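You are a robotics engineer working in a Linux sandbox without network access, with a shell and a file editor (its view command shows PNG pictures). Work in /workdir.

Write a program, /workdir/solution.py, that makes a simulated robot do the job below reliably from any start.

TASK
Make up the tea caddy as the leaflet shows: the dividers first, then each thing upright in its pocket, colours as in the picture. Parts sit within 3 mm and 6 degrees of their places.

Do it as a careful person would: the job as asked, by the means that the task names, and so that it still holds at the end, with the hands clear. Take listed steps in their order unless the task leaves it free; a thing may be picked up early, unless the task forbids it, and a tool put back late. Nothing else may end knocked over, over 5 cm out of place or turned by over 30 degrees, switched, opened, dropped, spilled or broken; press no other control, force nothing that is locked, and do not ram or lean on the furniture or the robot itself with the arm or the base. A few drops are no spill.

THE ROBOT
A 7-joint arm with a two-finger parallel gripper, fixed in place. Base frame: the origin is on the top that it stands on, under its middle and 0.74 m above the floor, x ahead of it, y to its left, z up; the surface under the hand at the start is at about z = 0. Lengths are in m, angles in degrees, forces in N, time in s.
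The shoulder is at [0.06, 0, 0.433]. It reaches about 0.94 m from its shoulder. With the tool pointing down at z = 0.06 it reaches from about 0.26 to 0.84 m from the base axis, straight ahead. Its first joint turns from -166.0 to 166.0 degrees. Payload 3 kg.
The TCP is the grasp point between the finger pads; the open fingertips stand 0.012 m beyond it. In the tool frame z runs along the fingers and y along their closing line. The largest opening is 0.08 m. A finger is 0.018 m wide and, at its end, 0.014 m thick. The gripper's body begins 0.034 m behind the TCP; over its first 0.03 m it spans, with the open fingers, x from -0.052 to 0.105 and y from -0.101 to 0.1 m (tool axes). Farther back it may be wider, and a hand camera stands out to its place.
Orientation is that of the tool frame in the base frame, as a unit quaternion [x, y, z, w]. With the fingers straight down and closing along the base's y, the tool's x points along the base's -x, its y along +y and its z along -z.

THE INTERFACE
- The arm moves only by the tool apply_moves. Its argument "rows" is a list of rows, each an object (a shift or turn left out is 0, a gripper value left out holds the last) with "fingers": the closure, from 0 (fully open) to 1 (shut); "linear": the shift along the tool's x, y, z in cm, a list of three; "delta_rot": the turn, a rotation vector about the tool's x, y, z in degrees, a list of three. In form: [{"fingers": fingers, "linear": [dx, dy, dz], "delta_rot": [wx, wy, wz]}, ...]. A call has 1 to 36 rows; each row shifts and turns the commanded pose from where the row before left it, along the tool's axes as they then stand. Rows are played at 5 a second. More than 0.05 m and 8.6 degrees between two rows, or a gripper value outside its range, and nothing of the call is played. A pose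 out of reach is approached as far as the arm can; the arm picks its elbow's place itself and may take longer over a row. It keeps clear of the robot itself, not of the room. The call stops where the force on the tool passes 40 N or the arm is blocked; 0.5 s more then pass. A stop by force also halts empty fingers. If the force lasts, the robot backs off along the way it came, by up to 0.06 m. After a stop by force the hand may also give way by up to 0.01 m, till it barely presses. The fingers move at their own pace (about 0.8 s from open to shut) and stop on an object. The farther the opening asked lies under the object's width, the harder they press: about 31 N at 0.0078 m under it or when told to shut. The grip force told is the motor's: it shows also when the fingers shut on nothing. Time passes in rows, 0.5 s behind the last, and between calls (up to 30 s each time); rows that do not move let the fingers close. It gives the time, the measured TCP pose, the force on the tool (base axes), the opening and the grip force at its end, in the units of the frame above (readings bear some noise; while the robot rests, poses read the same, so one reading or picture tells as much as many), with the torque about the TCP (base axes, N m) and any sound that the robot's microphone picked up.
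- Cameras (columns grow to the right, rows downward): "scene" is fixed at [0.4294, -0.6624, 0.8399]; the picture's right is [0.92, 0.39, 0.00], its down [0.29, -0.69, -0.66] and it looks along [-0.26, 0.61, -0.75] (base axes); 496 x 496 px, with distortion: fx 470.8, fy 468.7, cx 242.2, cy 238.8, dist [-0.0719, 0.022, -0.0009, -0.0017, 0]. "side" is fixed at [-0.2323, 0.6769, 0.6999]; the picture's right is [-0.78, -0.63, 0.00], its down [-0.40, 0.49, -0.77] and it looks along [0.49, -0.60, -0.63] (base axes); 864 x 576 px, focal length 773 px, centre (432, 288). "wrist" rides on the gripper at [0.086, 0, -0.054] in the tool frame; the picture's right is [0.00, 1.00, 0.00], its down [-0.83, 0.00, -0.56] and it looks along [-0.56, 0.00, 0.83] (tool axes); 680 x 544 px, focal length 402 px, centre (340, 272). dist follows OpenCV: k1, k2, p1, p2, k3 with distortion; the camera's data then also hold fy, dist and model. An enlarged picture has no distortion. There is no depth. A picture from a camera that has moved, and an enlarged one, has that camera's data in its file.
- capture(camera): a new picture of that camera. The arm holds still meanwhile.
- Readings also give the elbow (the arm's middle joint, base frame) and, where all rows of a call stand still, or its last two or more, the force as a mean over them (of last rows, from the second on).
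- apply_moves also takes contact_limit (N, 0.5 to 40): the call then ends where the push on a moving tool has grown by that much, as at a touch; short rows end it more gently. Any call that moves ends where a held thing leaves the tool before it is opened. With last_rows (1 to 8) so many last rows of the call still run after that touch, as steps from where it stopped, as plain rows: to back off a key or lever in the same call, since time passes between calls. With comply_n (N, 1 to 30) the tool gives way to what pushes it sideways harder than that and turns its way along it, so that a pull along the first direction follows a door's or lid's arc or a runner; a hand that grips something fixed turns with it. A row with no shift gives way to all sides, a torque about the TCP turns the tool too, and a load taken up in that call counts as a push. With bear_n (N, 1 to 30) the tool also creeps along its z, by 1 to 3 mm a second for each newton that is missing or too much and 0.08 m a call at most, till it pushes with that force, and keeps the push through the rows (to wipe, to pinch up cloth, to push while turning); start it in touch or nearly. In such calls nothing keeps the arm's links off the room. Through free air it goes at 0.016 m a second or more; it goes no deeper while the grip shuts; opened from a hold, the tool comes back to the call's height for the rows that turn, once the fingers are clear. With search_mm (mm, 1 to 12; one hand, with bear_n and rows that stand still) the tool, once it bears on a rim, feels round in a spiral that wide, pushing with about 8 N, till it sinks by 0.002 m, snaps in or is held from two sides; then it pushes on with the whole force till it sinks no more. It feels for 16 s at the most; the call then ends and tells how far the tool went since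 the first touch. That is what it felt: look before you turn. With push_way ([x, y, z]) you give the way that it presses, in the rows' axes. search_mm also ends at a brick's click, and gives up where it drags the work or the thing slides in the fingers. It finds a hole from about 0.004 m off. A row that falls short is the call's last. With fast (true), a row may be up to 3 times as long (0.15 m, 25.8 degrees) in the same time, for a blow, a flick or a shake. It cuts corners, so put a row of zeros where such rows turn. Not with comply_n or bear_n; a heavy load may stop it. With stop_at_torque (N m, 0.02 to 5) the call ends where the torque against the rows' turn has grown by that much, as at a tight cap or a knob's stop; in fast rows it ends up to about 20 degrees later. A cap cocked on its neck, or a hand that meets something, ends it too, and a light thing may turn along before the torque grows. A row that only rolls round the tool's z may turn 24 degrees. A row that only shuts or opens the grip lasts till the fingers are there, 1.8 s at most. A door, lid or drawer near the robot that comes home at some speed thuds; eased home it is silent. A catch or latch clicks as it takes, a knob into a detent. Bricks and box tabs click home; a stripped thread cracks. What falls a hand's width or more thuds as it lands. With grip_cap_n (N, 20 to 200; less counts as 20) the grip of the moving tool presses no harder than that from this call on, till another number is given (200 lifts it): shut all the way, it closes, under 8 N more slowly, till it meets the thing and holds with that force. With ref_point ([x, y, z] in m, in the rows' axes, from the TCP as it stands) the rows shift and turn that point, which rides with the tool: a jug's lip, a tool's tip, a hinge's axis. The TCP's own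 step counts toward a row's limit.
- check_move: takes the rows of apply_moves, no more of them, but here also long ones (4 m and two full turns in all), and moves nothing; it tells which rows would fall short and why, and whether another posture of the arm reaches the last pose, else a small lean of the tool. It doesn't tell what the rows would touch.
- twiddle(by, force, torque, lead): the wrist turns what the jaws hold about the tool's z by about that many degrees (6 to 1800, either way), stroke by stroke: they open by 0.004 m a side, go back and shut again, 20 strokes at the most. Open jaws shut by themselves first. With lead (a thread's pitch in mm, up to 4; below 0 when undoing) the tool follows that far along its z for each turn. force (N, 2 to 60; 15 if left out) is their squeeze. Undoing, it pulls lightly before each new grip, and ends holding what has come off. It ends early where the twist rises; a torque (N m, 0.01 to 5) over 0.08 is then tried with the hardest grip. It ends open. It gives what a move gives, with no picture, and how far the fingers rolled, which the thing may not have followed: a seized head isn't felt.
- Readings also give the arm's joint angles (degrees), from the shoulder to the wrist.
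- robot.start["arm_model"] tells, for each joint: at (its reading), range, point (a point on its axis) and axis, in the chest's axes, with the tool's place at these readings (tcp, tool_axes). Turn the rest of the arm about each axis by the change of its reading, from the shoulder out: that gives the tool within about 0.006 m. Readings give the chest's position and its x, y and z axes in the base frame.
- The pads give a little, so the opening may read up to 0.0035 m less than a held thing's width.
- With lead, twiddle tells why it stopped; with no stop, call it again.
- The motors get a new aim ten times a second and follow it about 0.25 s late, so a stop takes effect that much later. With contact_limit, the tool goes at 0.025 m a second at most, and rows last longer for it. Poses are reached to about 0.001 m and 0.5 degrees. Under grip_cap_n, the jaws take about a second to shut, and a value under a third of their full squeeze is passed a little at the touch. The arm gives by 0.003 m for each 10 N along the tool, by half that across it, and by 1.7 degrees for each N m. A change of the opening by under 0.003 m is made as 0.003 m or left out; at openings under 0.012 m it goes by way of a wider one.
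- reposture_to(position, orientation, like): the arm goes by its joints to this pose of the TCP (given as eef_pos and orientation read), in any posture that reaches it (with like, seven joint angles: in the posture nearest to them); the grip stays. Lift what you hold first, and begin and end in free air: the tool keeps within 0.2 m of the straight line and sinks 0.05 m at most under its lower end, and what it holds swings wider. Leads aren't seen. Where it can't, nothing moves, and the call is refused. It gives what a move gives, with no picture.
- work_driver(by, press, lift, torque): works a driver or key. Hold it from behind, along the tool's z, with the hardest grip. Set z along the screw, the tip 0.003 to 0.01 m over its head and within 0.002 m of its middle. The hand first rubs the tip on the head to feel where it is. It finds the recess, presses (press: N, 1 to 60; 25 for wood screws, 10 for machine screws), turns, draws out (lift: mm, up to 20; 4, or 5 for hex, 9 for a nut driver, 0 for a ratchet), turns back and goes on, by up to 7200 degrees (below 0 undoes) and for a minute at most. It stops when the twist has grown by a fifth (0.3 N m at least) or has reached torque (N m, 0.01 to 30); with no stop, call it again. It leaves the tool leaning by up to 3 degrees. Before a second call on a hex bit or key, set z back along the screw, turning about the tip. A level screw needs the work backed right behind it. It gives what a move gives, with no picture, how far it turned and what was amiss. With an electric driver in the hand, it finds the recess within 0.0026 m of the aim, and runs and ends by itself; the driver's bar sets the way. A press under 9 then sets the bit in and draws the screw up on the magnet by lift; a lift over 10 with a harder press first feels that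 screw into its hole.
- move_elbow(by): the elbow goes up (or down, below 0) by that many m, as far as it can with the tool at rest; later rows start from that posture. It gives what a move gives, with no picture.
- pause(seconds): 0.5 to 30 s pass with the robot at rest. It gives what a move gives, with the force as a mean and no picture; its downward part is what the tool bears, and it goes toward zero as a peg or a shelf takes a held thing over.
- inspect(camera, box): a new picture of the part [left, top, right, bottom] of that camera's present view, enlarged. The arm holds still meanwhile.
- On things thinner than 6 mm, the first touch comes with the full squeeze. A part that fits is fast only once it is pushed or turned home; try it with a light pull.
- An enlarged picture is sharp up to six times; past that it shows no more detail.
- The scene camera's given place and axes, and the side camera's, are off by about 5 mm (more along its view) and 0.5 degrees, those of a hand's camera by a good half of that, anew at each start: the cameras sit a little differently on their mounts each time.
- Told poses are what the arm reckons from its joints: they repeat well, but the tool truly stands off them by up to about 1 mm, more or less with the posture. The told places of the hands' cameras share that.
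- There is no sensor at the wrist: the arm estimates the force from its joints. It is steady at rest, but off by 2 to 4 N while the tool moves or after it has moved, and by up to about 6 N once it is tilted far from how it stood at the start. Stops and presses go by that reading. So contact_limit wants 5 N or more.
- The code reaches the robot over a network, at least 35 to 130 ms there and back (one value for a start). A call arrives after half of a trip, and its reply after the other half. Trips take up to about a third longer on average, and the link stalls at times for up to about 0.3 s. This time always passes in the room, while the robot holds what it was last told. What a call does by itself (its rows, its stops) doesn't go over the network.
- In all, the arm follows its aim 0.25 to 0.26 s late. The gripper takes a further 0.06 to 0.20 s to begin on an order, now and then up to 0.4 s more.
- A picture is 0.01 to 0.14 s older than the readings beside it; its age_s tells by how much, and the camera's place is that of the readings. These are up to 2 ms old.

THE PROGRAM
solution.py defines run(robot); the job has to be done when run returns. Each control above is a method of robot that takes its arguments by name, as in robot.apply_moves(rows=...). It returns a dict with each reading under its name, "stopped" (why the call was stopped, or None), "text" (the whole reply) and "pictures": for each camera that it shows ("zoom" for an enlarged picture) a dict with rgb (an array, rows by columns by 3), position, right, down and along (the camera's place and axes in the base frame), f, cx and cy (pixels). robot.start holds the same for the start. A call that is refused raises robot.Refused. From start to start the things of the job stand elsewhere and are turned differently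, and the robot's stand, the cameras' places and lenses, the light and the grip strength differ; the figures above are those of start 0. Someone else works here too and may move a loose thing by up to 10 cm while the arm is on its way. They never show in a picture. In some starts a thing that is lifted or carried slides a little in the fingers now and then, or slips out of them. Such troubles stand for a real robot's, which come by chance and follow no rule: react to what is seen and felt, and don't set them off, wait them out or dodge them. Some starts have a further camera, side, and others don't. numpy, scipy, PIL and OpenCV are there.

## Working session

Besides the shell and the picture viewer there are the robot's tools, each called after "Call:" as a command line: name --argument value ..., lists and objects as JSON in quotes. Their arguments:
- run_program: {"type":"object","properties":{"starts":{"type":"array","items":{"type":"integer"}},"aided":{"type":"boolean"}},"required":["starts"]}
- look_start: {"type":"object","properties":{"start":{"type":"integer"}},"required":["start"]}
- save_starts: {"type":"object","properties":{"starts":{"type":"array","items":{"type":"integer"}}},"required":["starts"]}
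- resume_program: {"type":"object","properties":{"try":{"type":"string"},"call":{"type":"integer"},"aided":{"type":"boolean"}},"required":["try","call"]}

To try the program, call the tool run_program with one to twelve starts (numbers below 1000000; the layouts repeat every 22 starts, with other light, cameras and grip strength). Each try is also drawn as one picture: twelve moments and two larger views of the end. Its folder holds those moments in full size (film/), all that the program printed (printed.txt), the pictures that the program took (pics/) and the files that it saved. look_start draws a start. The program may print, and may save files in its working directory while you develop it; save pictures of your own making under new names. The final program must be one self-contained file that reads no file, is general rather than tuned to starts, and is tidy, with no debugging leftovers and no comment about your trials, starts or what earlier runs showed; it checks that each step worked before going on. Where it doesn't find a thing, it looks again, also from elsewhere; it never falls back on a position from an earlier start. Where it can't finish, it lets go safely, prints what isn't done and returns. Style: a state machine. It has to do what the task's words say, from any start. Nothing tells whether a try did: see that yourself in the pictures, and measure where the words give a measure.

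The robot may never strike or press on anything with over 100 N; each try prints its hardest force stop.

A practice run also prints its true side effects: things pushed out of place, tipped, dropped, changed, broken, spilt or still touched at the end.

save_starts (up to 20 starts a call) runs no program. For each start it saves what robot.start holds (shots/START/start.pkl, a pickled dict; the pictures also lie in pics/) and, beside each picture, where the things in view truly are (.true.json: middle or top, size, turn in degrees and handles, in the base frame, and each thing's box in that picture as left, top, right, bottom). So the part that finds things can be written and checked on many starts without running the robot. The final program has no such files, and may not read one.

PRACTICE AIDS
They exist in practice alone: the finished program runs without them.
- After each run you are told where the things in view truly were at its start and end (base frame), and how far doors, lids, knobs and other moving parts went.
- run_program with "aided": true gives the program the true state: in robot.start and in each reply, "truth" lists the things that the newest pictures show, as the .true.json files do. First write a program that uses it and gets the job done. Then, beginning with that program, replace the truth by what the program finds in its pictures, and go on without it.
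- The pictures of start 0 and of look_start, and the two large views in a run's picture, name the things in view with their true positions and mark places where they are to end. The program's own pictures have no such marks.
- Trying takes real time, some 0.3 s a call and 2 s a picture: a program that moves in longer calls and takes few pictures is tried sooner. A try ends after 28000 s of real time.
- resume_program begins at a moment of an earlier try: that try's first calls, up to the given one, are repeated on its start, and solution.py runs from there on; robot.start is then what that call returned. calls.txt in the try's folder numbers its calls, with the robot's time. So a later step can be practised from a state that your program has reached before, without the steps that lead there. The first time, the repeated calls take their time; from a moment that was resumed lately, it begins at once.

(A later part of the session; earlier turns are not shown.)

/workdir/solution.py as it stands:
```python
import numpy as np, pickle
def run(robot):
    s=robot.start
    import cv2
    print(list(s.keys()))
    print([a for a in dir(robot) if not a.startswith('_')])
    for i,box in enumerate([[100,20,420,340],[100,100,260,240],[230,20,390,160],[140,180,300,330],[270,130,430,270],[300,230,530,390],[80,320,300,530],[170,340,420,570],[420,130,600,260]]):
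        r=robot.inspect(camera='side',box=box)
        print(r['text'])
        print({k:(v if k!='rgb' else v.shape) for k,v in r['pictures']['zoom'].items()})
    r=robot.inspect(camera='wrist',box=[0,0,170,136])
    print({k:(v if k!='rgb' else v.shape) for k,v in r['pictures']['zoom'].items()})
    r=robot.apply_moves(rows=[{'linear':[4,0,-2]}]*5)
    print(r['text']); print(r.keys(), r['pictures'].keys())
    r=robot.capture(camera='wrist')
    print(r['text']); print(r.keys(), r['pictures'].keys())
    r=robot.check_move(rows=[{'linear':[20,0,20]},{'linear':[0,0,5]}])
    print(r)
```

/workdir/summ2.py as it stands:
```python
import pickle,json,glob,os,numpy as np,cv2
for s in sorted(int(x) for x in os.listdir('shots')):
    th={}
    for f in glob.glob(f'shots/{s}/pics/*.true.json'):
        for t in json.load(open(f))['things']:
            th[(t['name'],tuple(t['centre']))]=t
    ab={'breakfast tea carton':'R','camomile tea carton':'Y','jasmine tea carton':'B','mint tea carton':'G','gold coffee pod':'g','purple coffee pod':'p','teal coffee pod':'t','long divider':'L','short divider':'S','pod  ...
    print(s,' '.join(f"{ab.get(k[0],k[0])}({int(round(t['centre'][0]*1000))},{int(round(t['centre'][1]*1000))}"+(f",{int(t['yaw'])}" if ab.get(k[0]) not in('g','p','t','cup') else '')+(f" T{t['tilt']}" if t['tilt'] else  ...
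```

View /workdir/v/a.png

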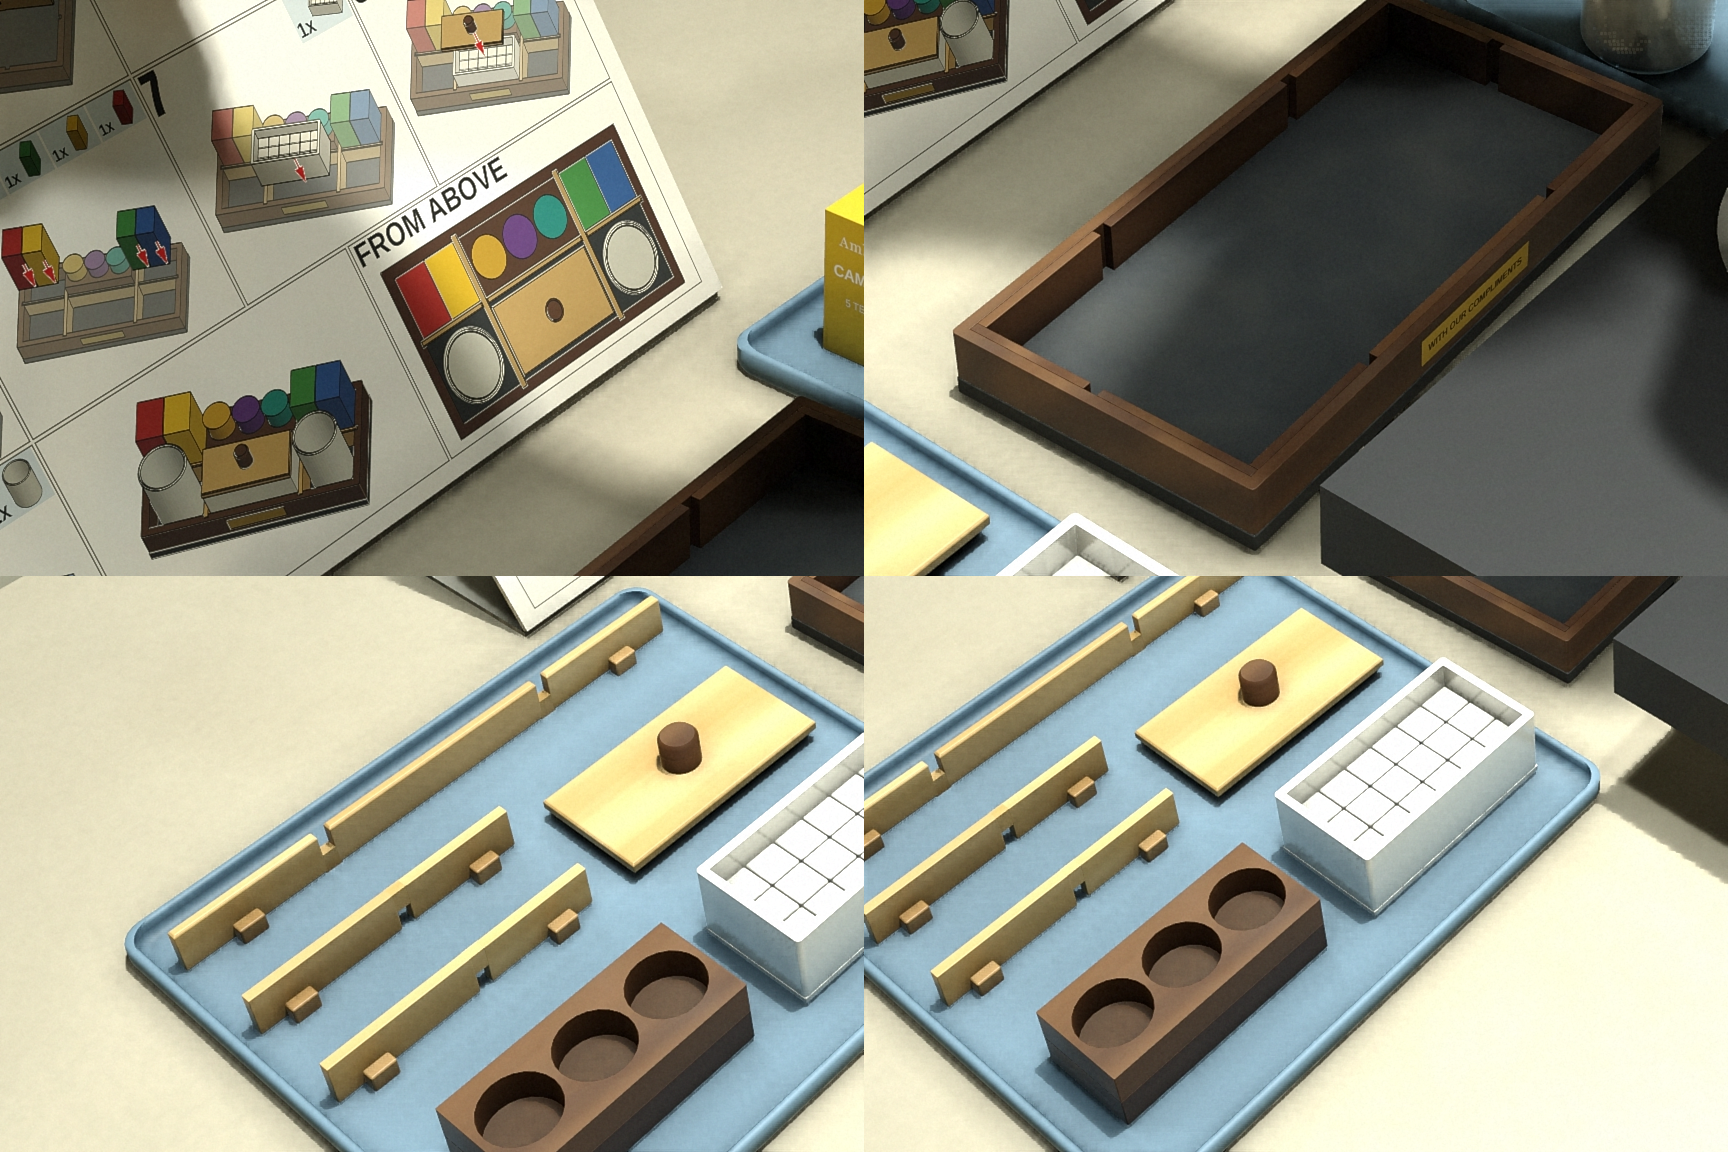

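```bash
cd /workdir; cat > dev.py <<'E'
import pickle,json,glob,os,numpy as np,cv2
def load_start(s): return pickle.load(open(f'shots/{s}/start.pkl','rb'))
def truth(s):
    th={}
    for f in glob.glob(f'shots/{s}/pics/*.true.json'):
        for t in json.load(open(f))['things']: th[(t['name'],tuple(t['centre']))]=t
    return list(th.values())
def loadpic(png):
    p=json.load(open(png[:-4]+'.json')); p={k:(np.array(v) if isinstance(v,list) else v) for k,v in p.items()}
    p['rgb']=cv2.imread(png)[...,::-1].copy(); return p
def proj(p,X):
    X=np.asarray(X,float); d=X-p['position']
    z=d@p['along']; x=d@p['right']/z; y=d@p['down']/z
    if 'dist' in p:
        k1,k2,p1,p2,k3=p['dist']; r=x*x+y*y; g=1+k1*r+k2*r*r+k3*r**3
        x,y=x*g+2*p1*x*y+p2*(r+2*x*x),y*g+p1*(r+2*y*y)+2*p2*x*y
    return np.stack([p['f']*x+p['cx'],p.get('fy',p['f'])*y+p['cy']],-1)
def ray(p,uv):
    x=(uv[0]-p['cx'])/p['f']; y=(uv[1]-p['cy'])/p.get('fy',p['f'])
    if 'dist' in p:
        x,y=cv2.undistortPoints(np.array([[[x,y]]],float),np.eye(3),np.array(p['dist'],float))[0,0]
    d=p['along']+x*p['right']+y*p['down']; return d/np.linalg.norm(d)
def hit(p,uv,z):
    d=ray(p,uv); return p['position']+d*(z-p['position'][2])/d[2]
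def tri(obs):
    A=np.zeros((3,3));b=np.zeros(3)
    for p,uv in obs:
        d=ray(p,uv); M=np.eye(3)-np.outer(d,d); A+=M; b+=M@p['position']
    return np.linalg.solve(A,b)
def rect(p,o,ex,ey,w,h,res):
    u,v=np.meshgrid(np.arange(w)*res,np.arange(h)*res)
    X=np.asarray(o)+u[...,None]*np.asarray(ex)+v[...,None]*np.asarray(ey)
    m=(proj(p,X)-0.5).astype(np.float32)
    return cv2.remap(p['rgb'],m[...,0],m[...,1],cv2.INTER_CUBIC)
def grid(ims,cols,name,labels=None):
    ims=[np.ascontiguousarray(i[...,::-1]) for i in ims]
    if labels is not None:
        for i,l in zip(ims,labels): cv2.putText(i,str(l),(4,16),0,0.55,(0,0,255),2)
    while len(ims)%cols: ims.append(ims[0]*0)
    cv2.imwrite(name,np.vstack([np.hstack(ims[i:i+cols]) for i in range(0,len(ims),cols)]))
E
python3 - <<'E'
from dev import *
d=load_start(0)['pictures']
print('plate',tri([(d['side'],(421,372)),(d['scene'],(279,159))]), tri([(d['side'],(728,528)),(d['scene'],(141,138))]),tri([(d['side'],(845,331)),(d['scene'],(82,214))]))
print([hit(d['side'],uv,0.1) for uv in [(421,372),(728,528),(845,331)]], hit(d['scene'],(218,243),0.1))
print('leaf',hit(d['side'],(226,339),0),hit(d['side'],(421,222),0))
z=loadpic('runs/003_start0/pics/006_zoom.png')
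print(hit(z,(457,483),0.1))
ims=[];lab=[]
for s in range(22):
    d=load_start(s)['pictures']; T=truth(s)
    y=[t for t in T if t['name'].startswith('camo')][0]
    a=np.radians(y['yaw']+90); R=np.array([[np.cos(a),-np.sin(a),0],[np.sin(a),np.cos(a),0],[0,0,1]])
    o=np.array([*y['centre'][:2],0])+R@np.array([0.455-0.37,0.159+0.008-0.02,0])
    up=R@np.array([0.193,0,0.265]);up/=np.linalg.norm(up); ex=R@np.array([0,-1,0.])
    for c in('scene','side'):
        im=rect(d[c],o+up*0.13-ex*0.02,ex,-up,240,140,0.001); ims.append(im); lab.append(s)
grid(ims,8,'v/a.png',lab)
E
```

```text
plate [0.15324941 0.22435233 0.0980859 ] [-0.1992076   0.18360929  0.08804521] [-0.18560034 -0.12634717  0.10106253]
[array([0.14805056, 0.22466963, 0.1       ]), array([-0.18753954,  0.20248694,  0.1       ]), array([-0.18912946, -0.13197929,  0.1       ])] [ 0.13353696 -0.08645983  0.1       ]
leaf [0.45127799 0.26448706 0.        ] [ 0.42452712 -0.10880916  0.        ]
[0.15486524 0.21479107 0.1       ]
```

View /workdir/v/a.png

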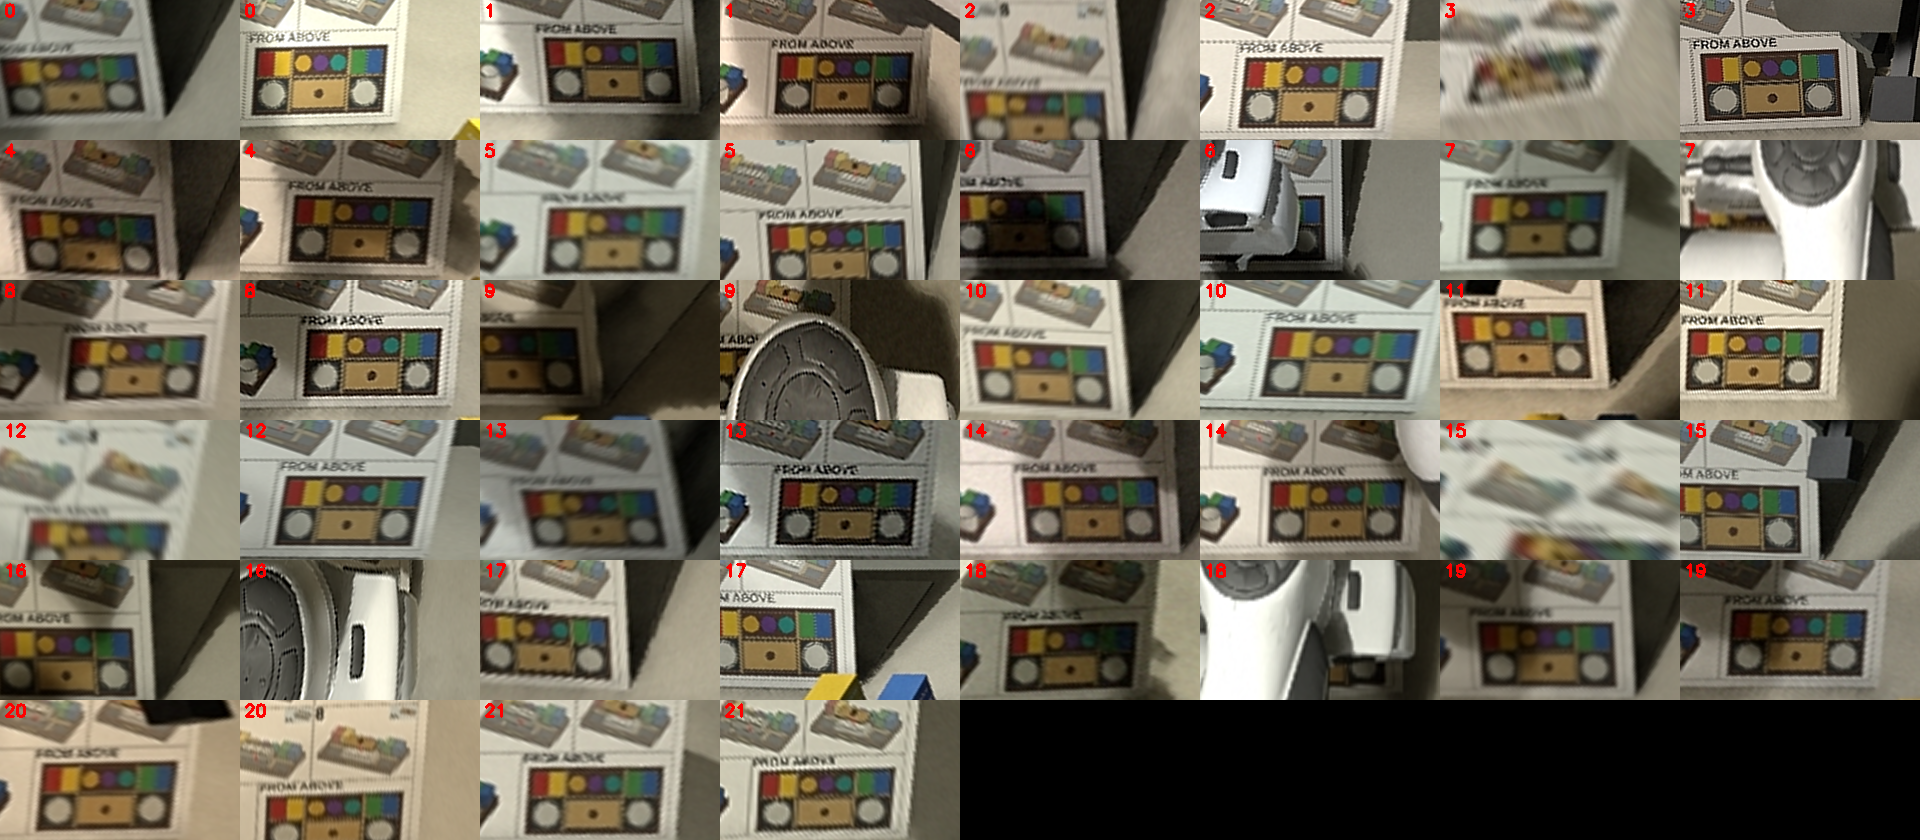

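```bash
cd /workdir
cat > explib.py <<'E'
import numpy as np, pickle, cv2
from scipy.spatial.transform import Rotation as Rot
DOWN=np.diag([-1.,1,-1])
def ori(yaw,lean=0,roll=0):
    return Rot.from_euler('z',yaw,degrees=True).as_matrix()@DOWN@Rot.from_euler('y',lean,degrees=True).as_matrix()@Rot.from_euler('x',roll,degrees=True).as_matrix()
class A:
    def __init__(s,robot):
        s.r=robot; s.upd(robot.start)
    def upd(s,r):
        s.last=r; s.p=np.array(r['eef_pos']); s.R=Rot.from_quat(r['orientation']).as_matrix()
    def rows(s,p,R,p0=None,R0=None,step=0.04,ang=8):
        p0=s.p if p0 is None else p0; R0=s.R if R0 is None else R0
        w=Rot.from_matrix(R0.T@R).as_rotvec()
        n=max(1,int(np.ceil(max(np.linalg.norm(p-p0)/step,np.degrees(np.linalg.norm(w))/ang))))
        out=[]
        for i in range(n):
            Ri=R0@Rot.from_rotvec(w*i/n).as_matrix()
            out.append({'linear':(Ri.T@(p-p0)/n*100).tolist(),'delta_rot':np.degrees(w/n).tolist()})
        return out
    def go(s,p,R,**k):
        r=s.r.apply_moves(rows=s.rows(np.array(p,float),R),**k); s.upd(r); return r
    def chk(s,p,R):
        return s.r.check_move(rows=s.rows(np.array(p,float),R,step=9,ang=999))['text']
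E
cat > body.py <<'E'
def run(robot):
    a=A(robot)
    a.go([0.36,0.05,0.3],ori(0))
    prev=0
    for yaw in (0,90,0,-90,-180):
        a.go([0.34,0.0,0.25],ori(yaw)); 
        r=a.go([0.34,0.0,0.16],ori(yaw)); print('YAW',yaw,r['eef_pos'],r['joint angles'],r['elbow'],r['stopped'])
        if yaw==0 and prev: continue
        prev=1
        for y in (0,0.06,0.12,0.18,-0.06,-0.12,-0.18):
            t=robot.check_move(rows=a.rows(np.array([0.34,y,0.03]),ori(yaw),step=9,ang=999)+a.rows(np.array([0.14,y,0.03]),ori(yaw),np.array([0.34,y,0.03]),ori(yaw),step=9,ang=999))['text']
            print(y,t)
        for z in (0.08,0.14,0.2,0.26):
            t=robot.check_move(rows=a.rows(np.array([0.34,0,z]),ori(yaw),step=9,ang=999)+a.rows(np.array([0.14,0,z]),ori(yaw),np.array([0.34,0,z]),ori(yaw),step=9,ang=999))['text']
            print('z',z,t)
E
cat explib.py body.py > solution.py
```

```text
(no output)
```

Call:
run_program --starts '[0]'

```text
start 0: the program ran to its end; ended at 24 s after 55 calls; force stops 0; side effects: none; picture: runs/004_start0/film.png
truly, at the start (base frame, m): tea caddy middle [0.282, 0.048, 0.016], turned -87.0 degrees; long divider middle [0.39, 0.355, 0.015], turned -90.0 degrees; sugar pot lid middle [0.31, 0.285, 0.018], turned -90.0 degrees; short divider middle [0.34, 0.42, 0.015], turned -90.0 degrees; short divider middle [0.29, 0.42, 0.015], turned -90.0 degrees; purple coffee pod middle [0.375, -0.364, 0.02], turned 89.0 degrees; gold coffee pod middle [0.102, -0.414, 0.016], turned -68.0 degrees; teal coffee pod middle [0.134, -0.297, 0.016], turned -96.0 degrees; sugar pot middle [0.21, 0.285, 0.024], turned -90.0 degrees; pod block middle [0.21, 0.417, 0.021], turned -90.0 degrees; tea cup middle [0.269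, -0.15, 0.035], turned -18.0 degrees; tea cup middle [0.273, -0.26, 0.035], turned -90.0 degrees; mint tea carton middle [0.276, -0.336, 0.036], turned 84.0 degrees; breakfast tea carton middle [0.188, -0.327, 0.036], turned -164.0 degrees; camomile tea carton middle [0.37, -0.159, 0.036], turned -90.0 degrees; jasmine tea carton middle [0.37, -0.223, 0.036], turned -90.0 degrees
truly, at the end (base frame, m): tea caddy middle [0.282, 0.048, 0.016], turned -87.0 degrees; long divider middle [0.39, 0.355, 0.015], turned -90.0 degrees; sugar pot lid middle [0.31, 0.285, 0.018], turned -90.0 degrees; short divider middle [0.34, 0.42, 0.015], turned -90.0 degrees; short divider middle [0.29, 0.42, 0.015], turned -90.0 degrees; purple coffee pod middle [0.375, -0.364, 0.02], turned 89.0 degrees; gold coffee pod middle [0.102, -0.414, 0.016], turned -68.0 degrees; teal coffee pod middle [0.134, -0.297, 0.016], turned -96.0 degrees; sugar pot middle [0.21, 0.285, 0.024], turned -90.0 degrees; pod block middle [0.21, 0.417, 0.021], turned -90.0 degrees; tea cup middle [0.269, -0.15, 0.035], turned -18.0 degrees; tea cup middle [0.273, -0.26, 0.035], turned -90.0 degrees; mint tea carton middle [0.276, -0.336, 0.036], turned 84.0 degrees; breakfast tea carton middle [0.188, -0.327, 0.036], turned -164.0 degrees; camomile tea carton middle [0.37, -0.159, 0.036], turned -90.0 degrees; jasmine tea carton middle [0.37, -0.223, 0.036], turned -90.0 degrees
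aches the last pose from here)
z 0.14 would fall short: row 1, 2 (row 1: the arm would meet the robot's body; short by 0.043 m and 1.0 degrees; no clear posture reaches the last pose from here)
z 0.2 would fall short: row 1, 2 (row 1: joint 4, 7 at its end (1 is at the shoulder); short by 0.009 m and 1.0 degrees; no clear posture reaches the last pose from here)
z 0.26 would fall short: row 1, 2 (row 1: joint 4, 7 at its end (1 is at the shoulder); short by 0.058 m and 2.0 degrees; no clear posture reaches the last pose from here)
YAW -180 [0.3439, -0.0005, 0.183] [55.0, -9.7, -68.1, 173.5, -39.2, 14.1, 119.9] [0.1089, -0.063, 0.7501] None
0 would fall short: row 1, 2 (row 1: the arm would meet the robot's body; short by 0.142 m and 80.0 degrees; no clear posture reaches the last pose from here)
0.06 would fall short: row 1, 2 (row 1: joint 4, 7 at its end (1 is at the shoulder); short by 0.153 m and 80.0 degrees; no clear posture reaches the last pose from here)
0.12 would fall short: row 1, 2 (row 1: joint 4, 7 at its end (1 is at the shoulder); short by 0.188 m and 83.0 degrees; no clear posture reaches the last pose from here)
0.18 would fall short: row 1, 2 (row 1: joint 4, 7 at its end (1 is at the shoulder); short by 0.229 m and 83.0 degrees; no clear posture reaches the last pose from here)
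-0.06 would fall short: row 1, 2 (row 1: the arm would meet the robot's body; short by 0.152 m and 80.0 degrees; no clear posture reaches the last pose from here)
-0.12 would fall short: row 1, 2 (row 1: the arm would meet the robot's body; short by 0.179 m and 79.0 degrees; no clear posture reaches the last pose from here)
-0.18 would fall short: row 1, 2 (row 1: the arm would meet the robot's body; short by 0.218 m and 79.0 degrees; no clear posture reaches the last pose from here)
z 0.08 would fall short: row 1, 2 (row 1: joint 4, 7 at its end (1 is at the shoulder); short by 0.096 m and 80.0 degrees; no clear posture reaches the last pose from here)
z 0.14 would fall short: row 1, 2 (row 1: joint 4, 7 at its end (1 is at the shoulder); short by 0.042 m and 83.0 degrees; no clear posture reaches the last pose from here)
z 0.2 would fall short: row 1, 2 (row 1: joint 4, 7 at its end (1 is at the shoulder); short by 0.018 m and 83.0 degrees; no clear posture reaches the last pose from here)
z 0.26 would fall short: row 1, 2 (row 1: joint 4, 7 at its end (1 is at the shoulder); short by 0.075 m and 83.0 degrees; no clear posture reaches the last pose from here)
```

```bash
cd /workdir; cat runs/$(ls runs | tail -1)/printed.txt | sed "s/would fall short: //; s/the arm would meet//; s/the last pose//"
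```

```text
YAW 0 [0.3396, 0.0001, 0.189] [52.7, -13.8, -68.3, 173.7, -48.2, 17.4, 32.0] [0.0929, -0.083, 0.7471] None
0 row 1, 2 (row 1:  the robot's body; short by 0.159 m and 0.0 degrees; no clear posture reaches  from here)
0.06 row 1, 2 (row 1:  the robot's body; short by 0.169 m and 0.0 degrees; no clear posture reaches  from here)
0.12 row 1, 2 (row 1:  the robot's body; short by 0.196 m and 0.0 degrees; no clear posture reaches  from here)
0.18 row 1, 2 (row 1:  the robot's body; short by 0.234 m and 0.0 degrees; no clear posture reaches  from here)
-0.06 row 1, 2 (row 1:  the robot's body; short by 0.17 m and 0.0 degrees; no clear posture reaches  from here)
-0.12 row 1, 2 (row 1:  the robot's body; short by 0.199 m and 0.0 degrees; no clear posture reaches  from here)
-0.18 row 1, 2 (row 1:  the robot's body; short by 0.24 m and 0.0 degrees; no clear posture reaches  from here)
z 0.08 row 1, 2 (row 1:  the robot's body; short by 0.109 m and 0.0 degrees; no clear posture reaches  from here)
z 0.14 row 1, 2 (row 1:  the robot's body; short by 0.049 m and 0.0 degrees; no clear posture reaches  from here)
z 0.2 row 2 (row 2:  the robot's body; short by 0.2 m and 0.0 degrees; no clear posture reaches  from here)
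z 0.26 row 2 (row 2:  the robot's body; short by 0.194 m and 0.0 degrees; no clear posture reaches  from here)
YAW 90 [0.3397, -0.0008, 0.1883] [52.7, -13.5, -68.6, 173.7, -48.3, 16.8, -57.9] [0.094, -0.0821, 0.7468] None
0 row 1, 2 (row 1:  the robot's body; short by 0.158 m and 0.0 degrees; no clear posture reaches  from here)
0.06 row 1, 2 (row 1:  the robot's body; short by 0.17 m and 0.0 degrees; no clear posture reaches  from here)
0.12 row 1, 2 (row 1:  the robot's body; short by 0.199 m and 0.0 degrees; no clear posture reaches  from here)
0.18 row 1, 2 (row 1:  the robot's body; short by 0.24 m and 0.0 degrees; no clear posture reaches  from here)
-0.06 row 1, 2 (row 1:  the robot's body; short by 0.169 m and 0.0 degrees; no clear posture reaches  from here)
-0.12 row 1, 2 (row 1:  the robot's body; short by 0.198 m and 0.0 degrees; no clear posture reaches  from here)
-0.18 row 1, 2 (row 1:  the robot's body; short by 0.239 m and 0.0 degrees; no clear posture reaches  from here; it does with the tool turned by [11.0, 11.0, 0.0] degrees about the base axes)
z 0.08 row 1, 2 (row 1:  the robot's body; short by 0.108 m and 0.0 degrees; no clear posture reaches  from here)
z 0.14 row 1, 2 (row 1:  the robot's body; short by 0.048 m and 0.0 degrees; no clear posture reaches  from here)
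z 0.2 row 2 (row 2:  the robot's body; short by 0.2 m and 0.0 degrees; no clear posture reaches  from here)
z 0.26 row 2 (row 2:  the robot's body; short by 0.194 m and 0.0 degrees; no clear posture reaches  from here)
YAW 0 [0.3398, -0.0001, 0.1867] [52.9, -12.2, -67.9, 173.7, -47.8, 16.0, 32.0] [0.0989, -0.0752, 0.7479] None
YAW -90 [0.3403, 0.0002, 0.1829] [56.1, -10.8, -70.9, 173.7, -46.1, 14.3, 119.6] [0.107, -0.0709, 0.748] None
0 row 1, 2 (row 1:  the robot's body; short by 0.153 m and 1.0 degrees; no clear posture reaches  from here)
0.06 row 1, 2 (row 1:  the robot's body; short by 0.164 m and 1.0 degrees; no clear posture reaches  from here)
0.12 row 1, 2 (row 1:  the robot's body; short by 0.194 m and 1.0 degrees; no clear posture reaches  from here)
0.18 row 1, 2 (row 1:  the robot's body; short by 0.236 m and 1.0 degrees; no clear posture reaches  from here)
-0.06 row 1, 2 (row 1:  the robot's body; short by 0.164 m and 1.0 degrees; no clear posture reaches  from here)
-0.12 row 1, 2 (row 1:  the robot's body; short by 0.195 m and 1.0 degrees; no clear posture reaches  from here)
-0.18 row 1, 2 (row 1:  the robot's body; short by 0.236 m and 1.0 degrees; no clear posture reaches  from here; it does with the tool turned by [0.0, 30.0, 0.0] degrees about the base axes)
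z 0.08 row 1, 2 (row 1:  the robot's body; short by 0.103 m and 1.0 degrees; no clear posture reaches  from here)
z 0.14 row 1, 2 (row 1:  the robot's body; short by 0.043 m and 1.0 degrees; no clear posture reaches  from here)
z 0.2 row 1, 2 (row 1: joint 4, 7 at its end (1 is at the shoulder); short by 0.009 m and 1.0 degrees; no clear posture reaches  from here)
z 0.26 row 1, 2 (row 1: joint 4, 7 at its end (1 is at the shoulder); short by 0.058 m and 2.0 degrees; no clear posture reaches  from here)
YAW -180 [0.3439, -0.0005, 0.183] [55.0, -9.7, -68.1, 173.5, -39.2, 14.1, 119.9] [0.1089, -0.063, 0.7501] None
0 row 1, 2 (row 1:  the robot's body; short by 0.142 m and 80.0 degrees; no clear posture reaches  from here)
0.06 row 1, 2 (row 1: joint 4, 7 at its end (1 is at the shoulder); short by 0.153 m and 80.0 degrees; no clear posture reaches  from here)
0.12 row 1, 2 (row 1: joint 4, 7 at its end (1 is at the shoulder); short by 0.188 m and 83.0 degrees; no clear posture reaches  from here)
0.18 row 1, 2 (row 1: joint 4, 7 at its end (1 is at the shoulder); short by 0.229 m and 83.0 degrees; no clear posture reaches  from here)
-0.06 row 1, 2 (row 1:  the robot's body; short by 0.152 m and 80.0 degrees; no clear posture reaches  from here)
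-0.12 row 1, 2 (row 1:  the robot's body; short by 0.179 m and 79.0 degrees; no clear posture reaches  from here)
-0.18 row 1, 2 (row 1:  the robot's body; short by 0.218 m and 79.0 degrees; no clear posture reaches  from here)
z 0.08 row 1, 2 (row 1: joint 4, 7 at its end (1 is at the shoulder); short by 0.096 m and 80.0 degrees; no clear posture reaches  from here)
z 0.14 row 1, 2 (row 1: joint 4, 7 at its end (1 is at the shoulder); short by 0.042 m and 83.0 degrees; no clear posture reaches  from here)
z 0.2 row 1, 2 (row 1: joint 4, 7 at its end (1 is at the shoulder); short by 0.018 m and 83.0 degrees; no clear posture reaches  from here)
z 0.26 row 1, 2 (row 1: joint 4, 7 at its end (1 is at the shoulder); short by 0.075 m and 83.0 degrees; no clear posture reaches  from here)
```

```bash
cd /workdir; cat > explib.py <<'E'
import numpy as np, pickle, cv2, re
from scipy.spatial.transform import Rotation as Rot
DOWN=np.diag([-1.,1,-1])
def rz(a): return Rot.from_euler('z',a,degrees=True).as_matrix()
def ry(a): return Rot.from_euler('y',a,degrees=True).as_matrix()
def ori(yaw,lean=0):
    return rz(yaw)@ry(lean)@DOWN
def lookdown(c,yaw,lean=34):
    R=ori(yaw,lean); return np.array(c)-R@np.array([0.086,0,-0.054]),R
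class A:
    def __init__(s,robot):
        s.r=robot; s.upd(robot.start)
    def upd(s,r):
        s.last=r; s.p=np.array(r['eef_pos']); s.R=Rot.from_quat(r['orientation']).as_matrix()
    def rows(s,p,R,p0=None,R0=None,step=0.04,ang=8):
        p0=s.p if p0 is None else p0; R0=s.R if R0 is None else R0
        w=Rot.from_matrix(R0.T@R).as_rotvec()
        n=max(1,int(np.ceil(max(np.linalg.norm(p-p0)/step,np.degrees(np.linalg.norm(w))/ang))))
        out=[]
        for i in range(n):
            Ri=R0@Rot.from_rotvec(w*i/n).as_matrix()
            out.append({'linear':(Ri.T@(p-p0)/n*100).tolist(),'delta_rot':np.degrees(w/n).tolist()})
        return out
    def go(s,p,R,**k):
        r=s.r.apply_moves(rows=s.rows(np.array(p,float),R),**k); s.upd(r); return r
    def chk(s,poses):
        rows=[];p0,R0=s.p,s.R
        for p,R in poses:
            p=np.array(p,float); rows+=s.rows(p,R,p0,R0,9,999); p0,R0=p,R
        t=s.r.check_move(rows=rows)['text']
        return t.replace('would fall short: ','').replace('the arm would meet ','').replace(' the last pose','').replace('(1 is at the shoulder)','')[:95]
E
cat > body.py <<'E'
def run(robot):
    a=A(robot)
    def show(r): print('   at',r['eef_pos'],r['joint angles'],r['stopped'])
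    show(a.go([0.42,0.0,0.28],ori(0)))
    show(a.go([0.39,0.0,0.13],ori(0)))
    out=[]
    for yaw in (0,90,180):
      for lean in (0,15,30):
        for z in (0.02,0.06,0.1,0.14):
            R=ry(lean)@ori(yaw)
            print(yaw,lean,z,a.chk([([0.40,0,0.1],ori(yaw/2)),([0.40,0,z],R),([0.10,0,z],R)]))
    for az in (30,60,-30,-60):
        for z in (0.02,0.06):
            u=rz(az)@[1,0,0]; o=np.array([0.06,0,z])
            print('az',az,z,a.chk([(o+0.34*u,ori(90)),(o+0.04*u,ori(90))]))
    for lean in (15,30):
        for z in (0.02,0.06,0.1):
            R=ori(90,lean)
            print('side',lean,z,a.chk([([0.40,0,z],R),([0.10,0,z],R)]))
E
cat explib.py body.py > solution.py
```

```text
(no output)
```

Call:
run_program --starts '[0]'

```text
start 0: the program ran to its end; ended at 9 s after 52 calls; force stops 0; side effects: none; picture: runs/005_start0/film.png
truly, at the start (base frame, m): tea caddy middle [0.282, 0.048, 0.016], turned -87.0 degrees; long divider middle [0.39, 0.355, 0.015], turned -90.0 degrees; sugar pot lid middle [0.31, 0.285, 0.018], turned -90.0 degrees; short divider middle [0.34, 0.42, 0.015], turned -90.0 degrees; short divider middle [0.29, 0.42, 0.015], turned -90.0 degrees; purple coffee pod middle [0.375, -0.364, 0.02], turned 89.0 degrees; gold coffee pod middle [0.102, -0.414, 0.016], turned -68.0 degrees; teal coffee pod middle [0.134, -0.297, 0.016], turned -96.0 degrees; sugar pot middle [0.21, 0.285, 0.024], turned -90.0 degrees; pod block middle [0.21, 0.417, 0.021], turned -90.0 degrees; tea cup middle [0.269, -0.15, 0.035], turned -18.0 degrees; tea cup middle [0.273, -0.26, 0.035], turned -90.0 degrees; mint tea carton middle [0.276, -0.336, 0.036], turned 84.0 degrees; breakfast tea carton middle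 [0.188, -0.327, 0.036], turned -164.0 degrees; camomile tea carton middle [0.37, -0.159, 0.036], turned -90.0 degrees; jasmine tea carton middle [0.37, -0.223, 0.036], turned -90.0 degrees
truly, at the end (base frame, m): tea caddy middle [0.282, 0.048, 0.016], turned -87.0 degrees; long divider middle [0.39, 0.355, 0.015], turned -90.0 degrees; sugar pot lid middle [0.31, 0.285, 0.018], turned -90.0 degrees; short divider middle [0.34, 0.42, 0.015], turned -90.0 degrees; short divider middle [0.29, 0.42, 0.015], turned -90.0 degrees; purple coffee pod middle [0.375, -0.364, 0.02], turned 89.0 degrees; gold coffee pod middle [0.102, -0.414, 0.016], turned -68.0 degrees; teal coffee pod middle [0.134, -0.297, 0.016], turned -96.0 degrees; sugar pot middle [0.21, 0.285, 0.024], turned -90.0 degrees; pod block middle [0.21, 0.417, 0.021], turned -90.0 degrees; tea cup middle [0.269, -0.15, 0.035], turned -18.0 degrees; tea cup middle [0.273, -0.26, 0.035], turned -90.0 degrees; mint tea carton middle [0.276, -0.336, 0.036], turned 84.0 degrees; breakfast tea carton middle [0.188, -0.327, 0.036], turned -164.0 degrees; camomile tea carton middle [0.37, -0.159, 0.036], turned -90.0 degrees; jasmine tea carton middle [0.37, -0.223, 0.036], turned -90.0 degrees
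sture reaches from
180 0 0.14 row 3 (row 3: the robot's body; short by 0.113 m and 0.0 degrees; no clear posture reaches from
180 15 0.02 row 3 (row 3: the robot's body; short by 0.087 m and 0.0 degrees; no clear posture reaches from
180 15 0.06 row 3 (row 3: the robot's body; short by 0.091 m and 0.0 degrees; no clear posture reaches from
180 15 0.1 row 3 (row 3: the robot's body; short by 0.125 m and 0.0 degrees; no clear posture reaches from
180 15 0.14 row 3 (row 3: joint 4, 7 at its end ; short by 0.177 m and 0.0 degrees; no clear posture reache
180 30 0.02 row 3 (row 3: the robot's body; short by 0.078 m and 0.0 degrees; no clear posture reaches from
180 30 0.06 row 3 (row 3: the robot's body; short by 0.075 m and 0.0 degrees; no clear posture reaches from
180 30 0.1 row 3 (row 3: joint 4, 7 at its end ; short by 0.098 m and 0.0 degrees; no clear posture reache
180 30 0.14 row 3 (row 3: the robot's body; short by 0.136 m and 0.0 degrees; no clear posture reaches from
az 30 0.02 row 2 (row 2: joint 6 at its end ; short by 0.191 m and 0.0 degrees; no clear posture reaches f
az 30 0.06 row 2 (row 2: the robot's body; short by 0.177 m and 0.0 degrees; no clear posture reaches from
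az 60 0.02 row 2 (row 2: the robot's body; short by 0.233 m and 0.0 degrees; no clear posture reaches from
az 60 0.06 row 2 (row 2: the robot's body; short by 0.233 m and 0.0 degrees; no clear posture reaches from
az -30 0.02 row 2 (row 2: the robot's body; short by 0.181 m and 0.0 degrees; no clear posture reaches from
az -30 0.06 row 2 (row 2: the robot's body; short by 0.2 m and 0.0 degrees; no clear posture reaches from h
az -60 0.02 row 2 (row 2: the robot's body; short by 0.169 m and 0.0 degrees; no clear posture reaches from
az -60 0.06 row 2 (row 2: the robot's body; short by 0.133 m and 0.0 degrees; no clear posture reaches from
side 15 0.02 row 2 (row 2: the robot's body; short by 0.153 m and 0.0 degrees; no clear posture reaches from
side 15 0.06 row 2 (row 2: the robot's body; short by 0.164 m and 0.0 degrees; no clear posture reaches from
side 15 0.1 row 2 (row 2: the robot's body; short by 0.164 m and 0.0 degrees; no clear posture reaches from
side 30 0.02 row 2 (row 2: the robot's body; short by 0.153 m and 0.0 degrees; no clear posture reaches from
side 30 0.06 row 2 (row 2: the robot's body; short by 0.154 m and 0.0 degrees; no clear posture reaches from
side 30 0.1 row 2 (row 2: the robot's body; short by 0.161 m and 0.0 degrees; no clear posture reaches from
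```

```bash
cd /workdir; head -36 runs/$(ls runs | tail -1)/printed.txt
```

```text
   at [0.4191, -0.0004, 0.2799] [4.5, -16.8, -5.1, 162.8, -2.4, 33.8, 1.6] None
   at [0.3903, 0.0005, 0.1305] [2.3, 13.7, -0.4, 165.4, 6.9, 1.0, -5.0] None
0 0 0.02 row 3 (row 3: the robot's body; short by 0.158 m and 0.0 degrees; no clear posture reaches from
0 0 0.06 row 3 (row 3: joint 4, 6 at its end ; short by 0.172 m and 0.0 degrees; no clear posture reache
0 0 0.1 row 3 (row 3: joint 4, 6 at its end ; short by 0.172 m and 1.0 degrees; no clear posture reache
0 0 0.14 row 3 (row 3: the robot's body; short by 0.162 m and 0.0 degrees; no clear posture reaches from
0 15 0.02 row 3 (row 3: the robot's body; short by 0.134 m and 0.0 degrees; no clear posture reaches from
0 15 0.06 row 3 (row 3: the robot's body; short by 0.149 m and 0.0 degrees; no clear posture reaches from
0 15 0.1 row 3 (row 3: the robot's body; short by 0.146 m and 0.0 degrees; no clear posture reaches from
0 15 0.14 row 3 (row 3: joint 4 at its end ; short by 0.148 m and 0.0 degrees; no clear posture reaches f
0 30 0.02 row 3 (row 3: the robot's body; short by 0.116 m and 0.0 degrees; no clear posture reaches from
0 30 0.06 row 3 (row 3: the robot's body; short by 0.122 m and 0.0 degrees; no clear posture reaches from
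0 30 0.1 row 3 (row 3: the robot's body; short by 0.119 m and 0.0 degrees; no clear posture reaches from
0 30 0.14 row 3 (row 3: joint 4 at its end ; short by 0.099 m and 0.0 degrees; no clear posture reaches f
90 0 0.02 row 3 (row 3: the robot's body; short by 0.158 m and 0.0 degrees; no clear posture reaches from
90 0 0.06 row 3 (row 3: the robot's body; short by 0.166 m and 0.0 degrees; no clear posture reaches from
90 0 0.1 row 3 (row 3: the robot's body; short by 0.165 m and 0.0 degrees; no clear posture reaches from
90 0 0.14 row 3 (row 3: the robot's body; short by 0.161 m and 0.0 degrees; no clear posture reaches from
90 15 0.02 row 3 (row 3: the robot's body; short by 0.15 m and 0.0 degrees; no clear posture reaches from 
90 15 0.06 row 3 (row 3: the robot's body; short by 0.142 m and 0.0 degrees; no clear posture reaches from
90 15 0.1 row 3 (row 3: the robot's body; short by 0.149 m and 0.0 degrees; no clear posture reaches from
90 15 0.14 row 3 (row 3: joint 4 at its end ; short by 0.148 m and 0.0 degrees; no clear posture reaches f
90 30 0.02 row 3 (row 3: the robot's body; short by 0.113 m and 0.0 degrees; no clear posture reaches from
90 30 0.06 row 3 (row 3: the robot's body; short by 0.125 m and 0.0 degrees; no clear posture reaches from
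90 30 0.1 row 3 (row 3: the robot's body; short by 0.127 m and 0.0 degrees; no clear posture reaches from
90 30 0.14 row 3 (row 3: joint 4 at its end ; short by 0.134 m and 0.0 degrees; no clear posture reaches f
180 0 0.02 row 3 (row 3: the robot's body; short by 0.106 m and 0.0 degrees; no clear posture reaches from
180 0 0.06 row 3 (row 3: the robot's body; short by 0.11 m and 0.0 degrees; no clear posture reaches from 
180 0 0.1 row 3 (row 3: the robot's body; short by 0.115 m and 0.0 degrees; no clear posture reaches from
180 0 0.14 row 3 (row 3: the robot's body; short by 0.113 m and 0.0 degrees; no clear posture reaches from
180 15 0.02 row 3 (row 3: the robot's body; short by 0.087 m and 0.0 degrees; no clear posture reaches from
180 15 0.06 row 3 (row 3: the robot's body; short by 0.091 m and 0.0 degrees; no clear posture reaches from
180 15 0.1 row 3 (row 3: the robot's body; short by 0.125 m and 0.0 degrees; no clear posture reaches from
180 15 0.14 row 3 (row 3: joint 4, 7 at its end ; short by 0.177 m and 0.0 degrees; no clear posture reache
180 30 0.02 row 3 (row 3: the robot's body; short by 0.078 m and 0.0 degrees; no clear posture reaches from
180 30 0.06 row 3 (row 3: the robot's body; short by 0.075 m and 0.0 degrees; no clear posture reaches from
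```

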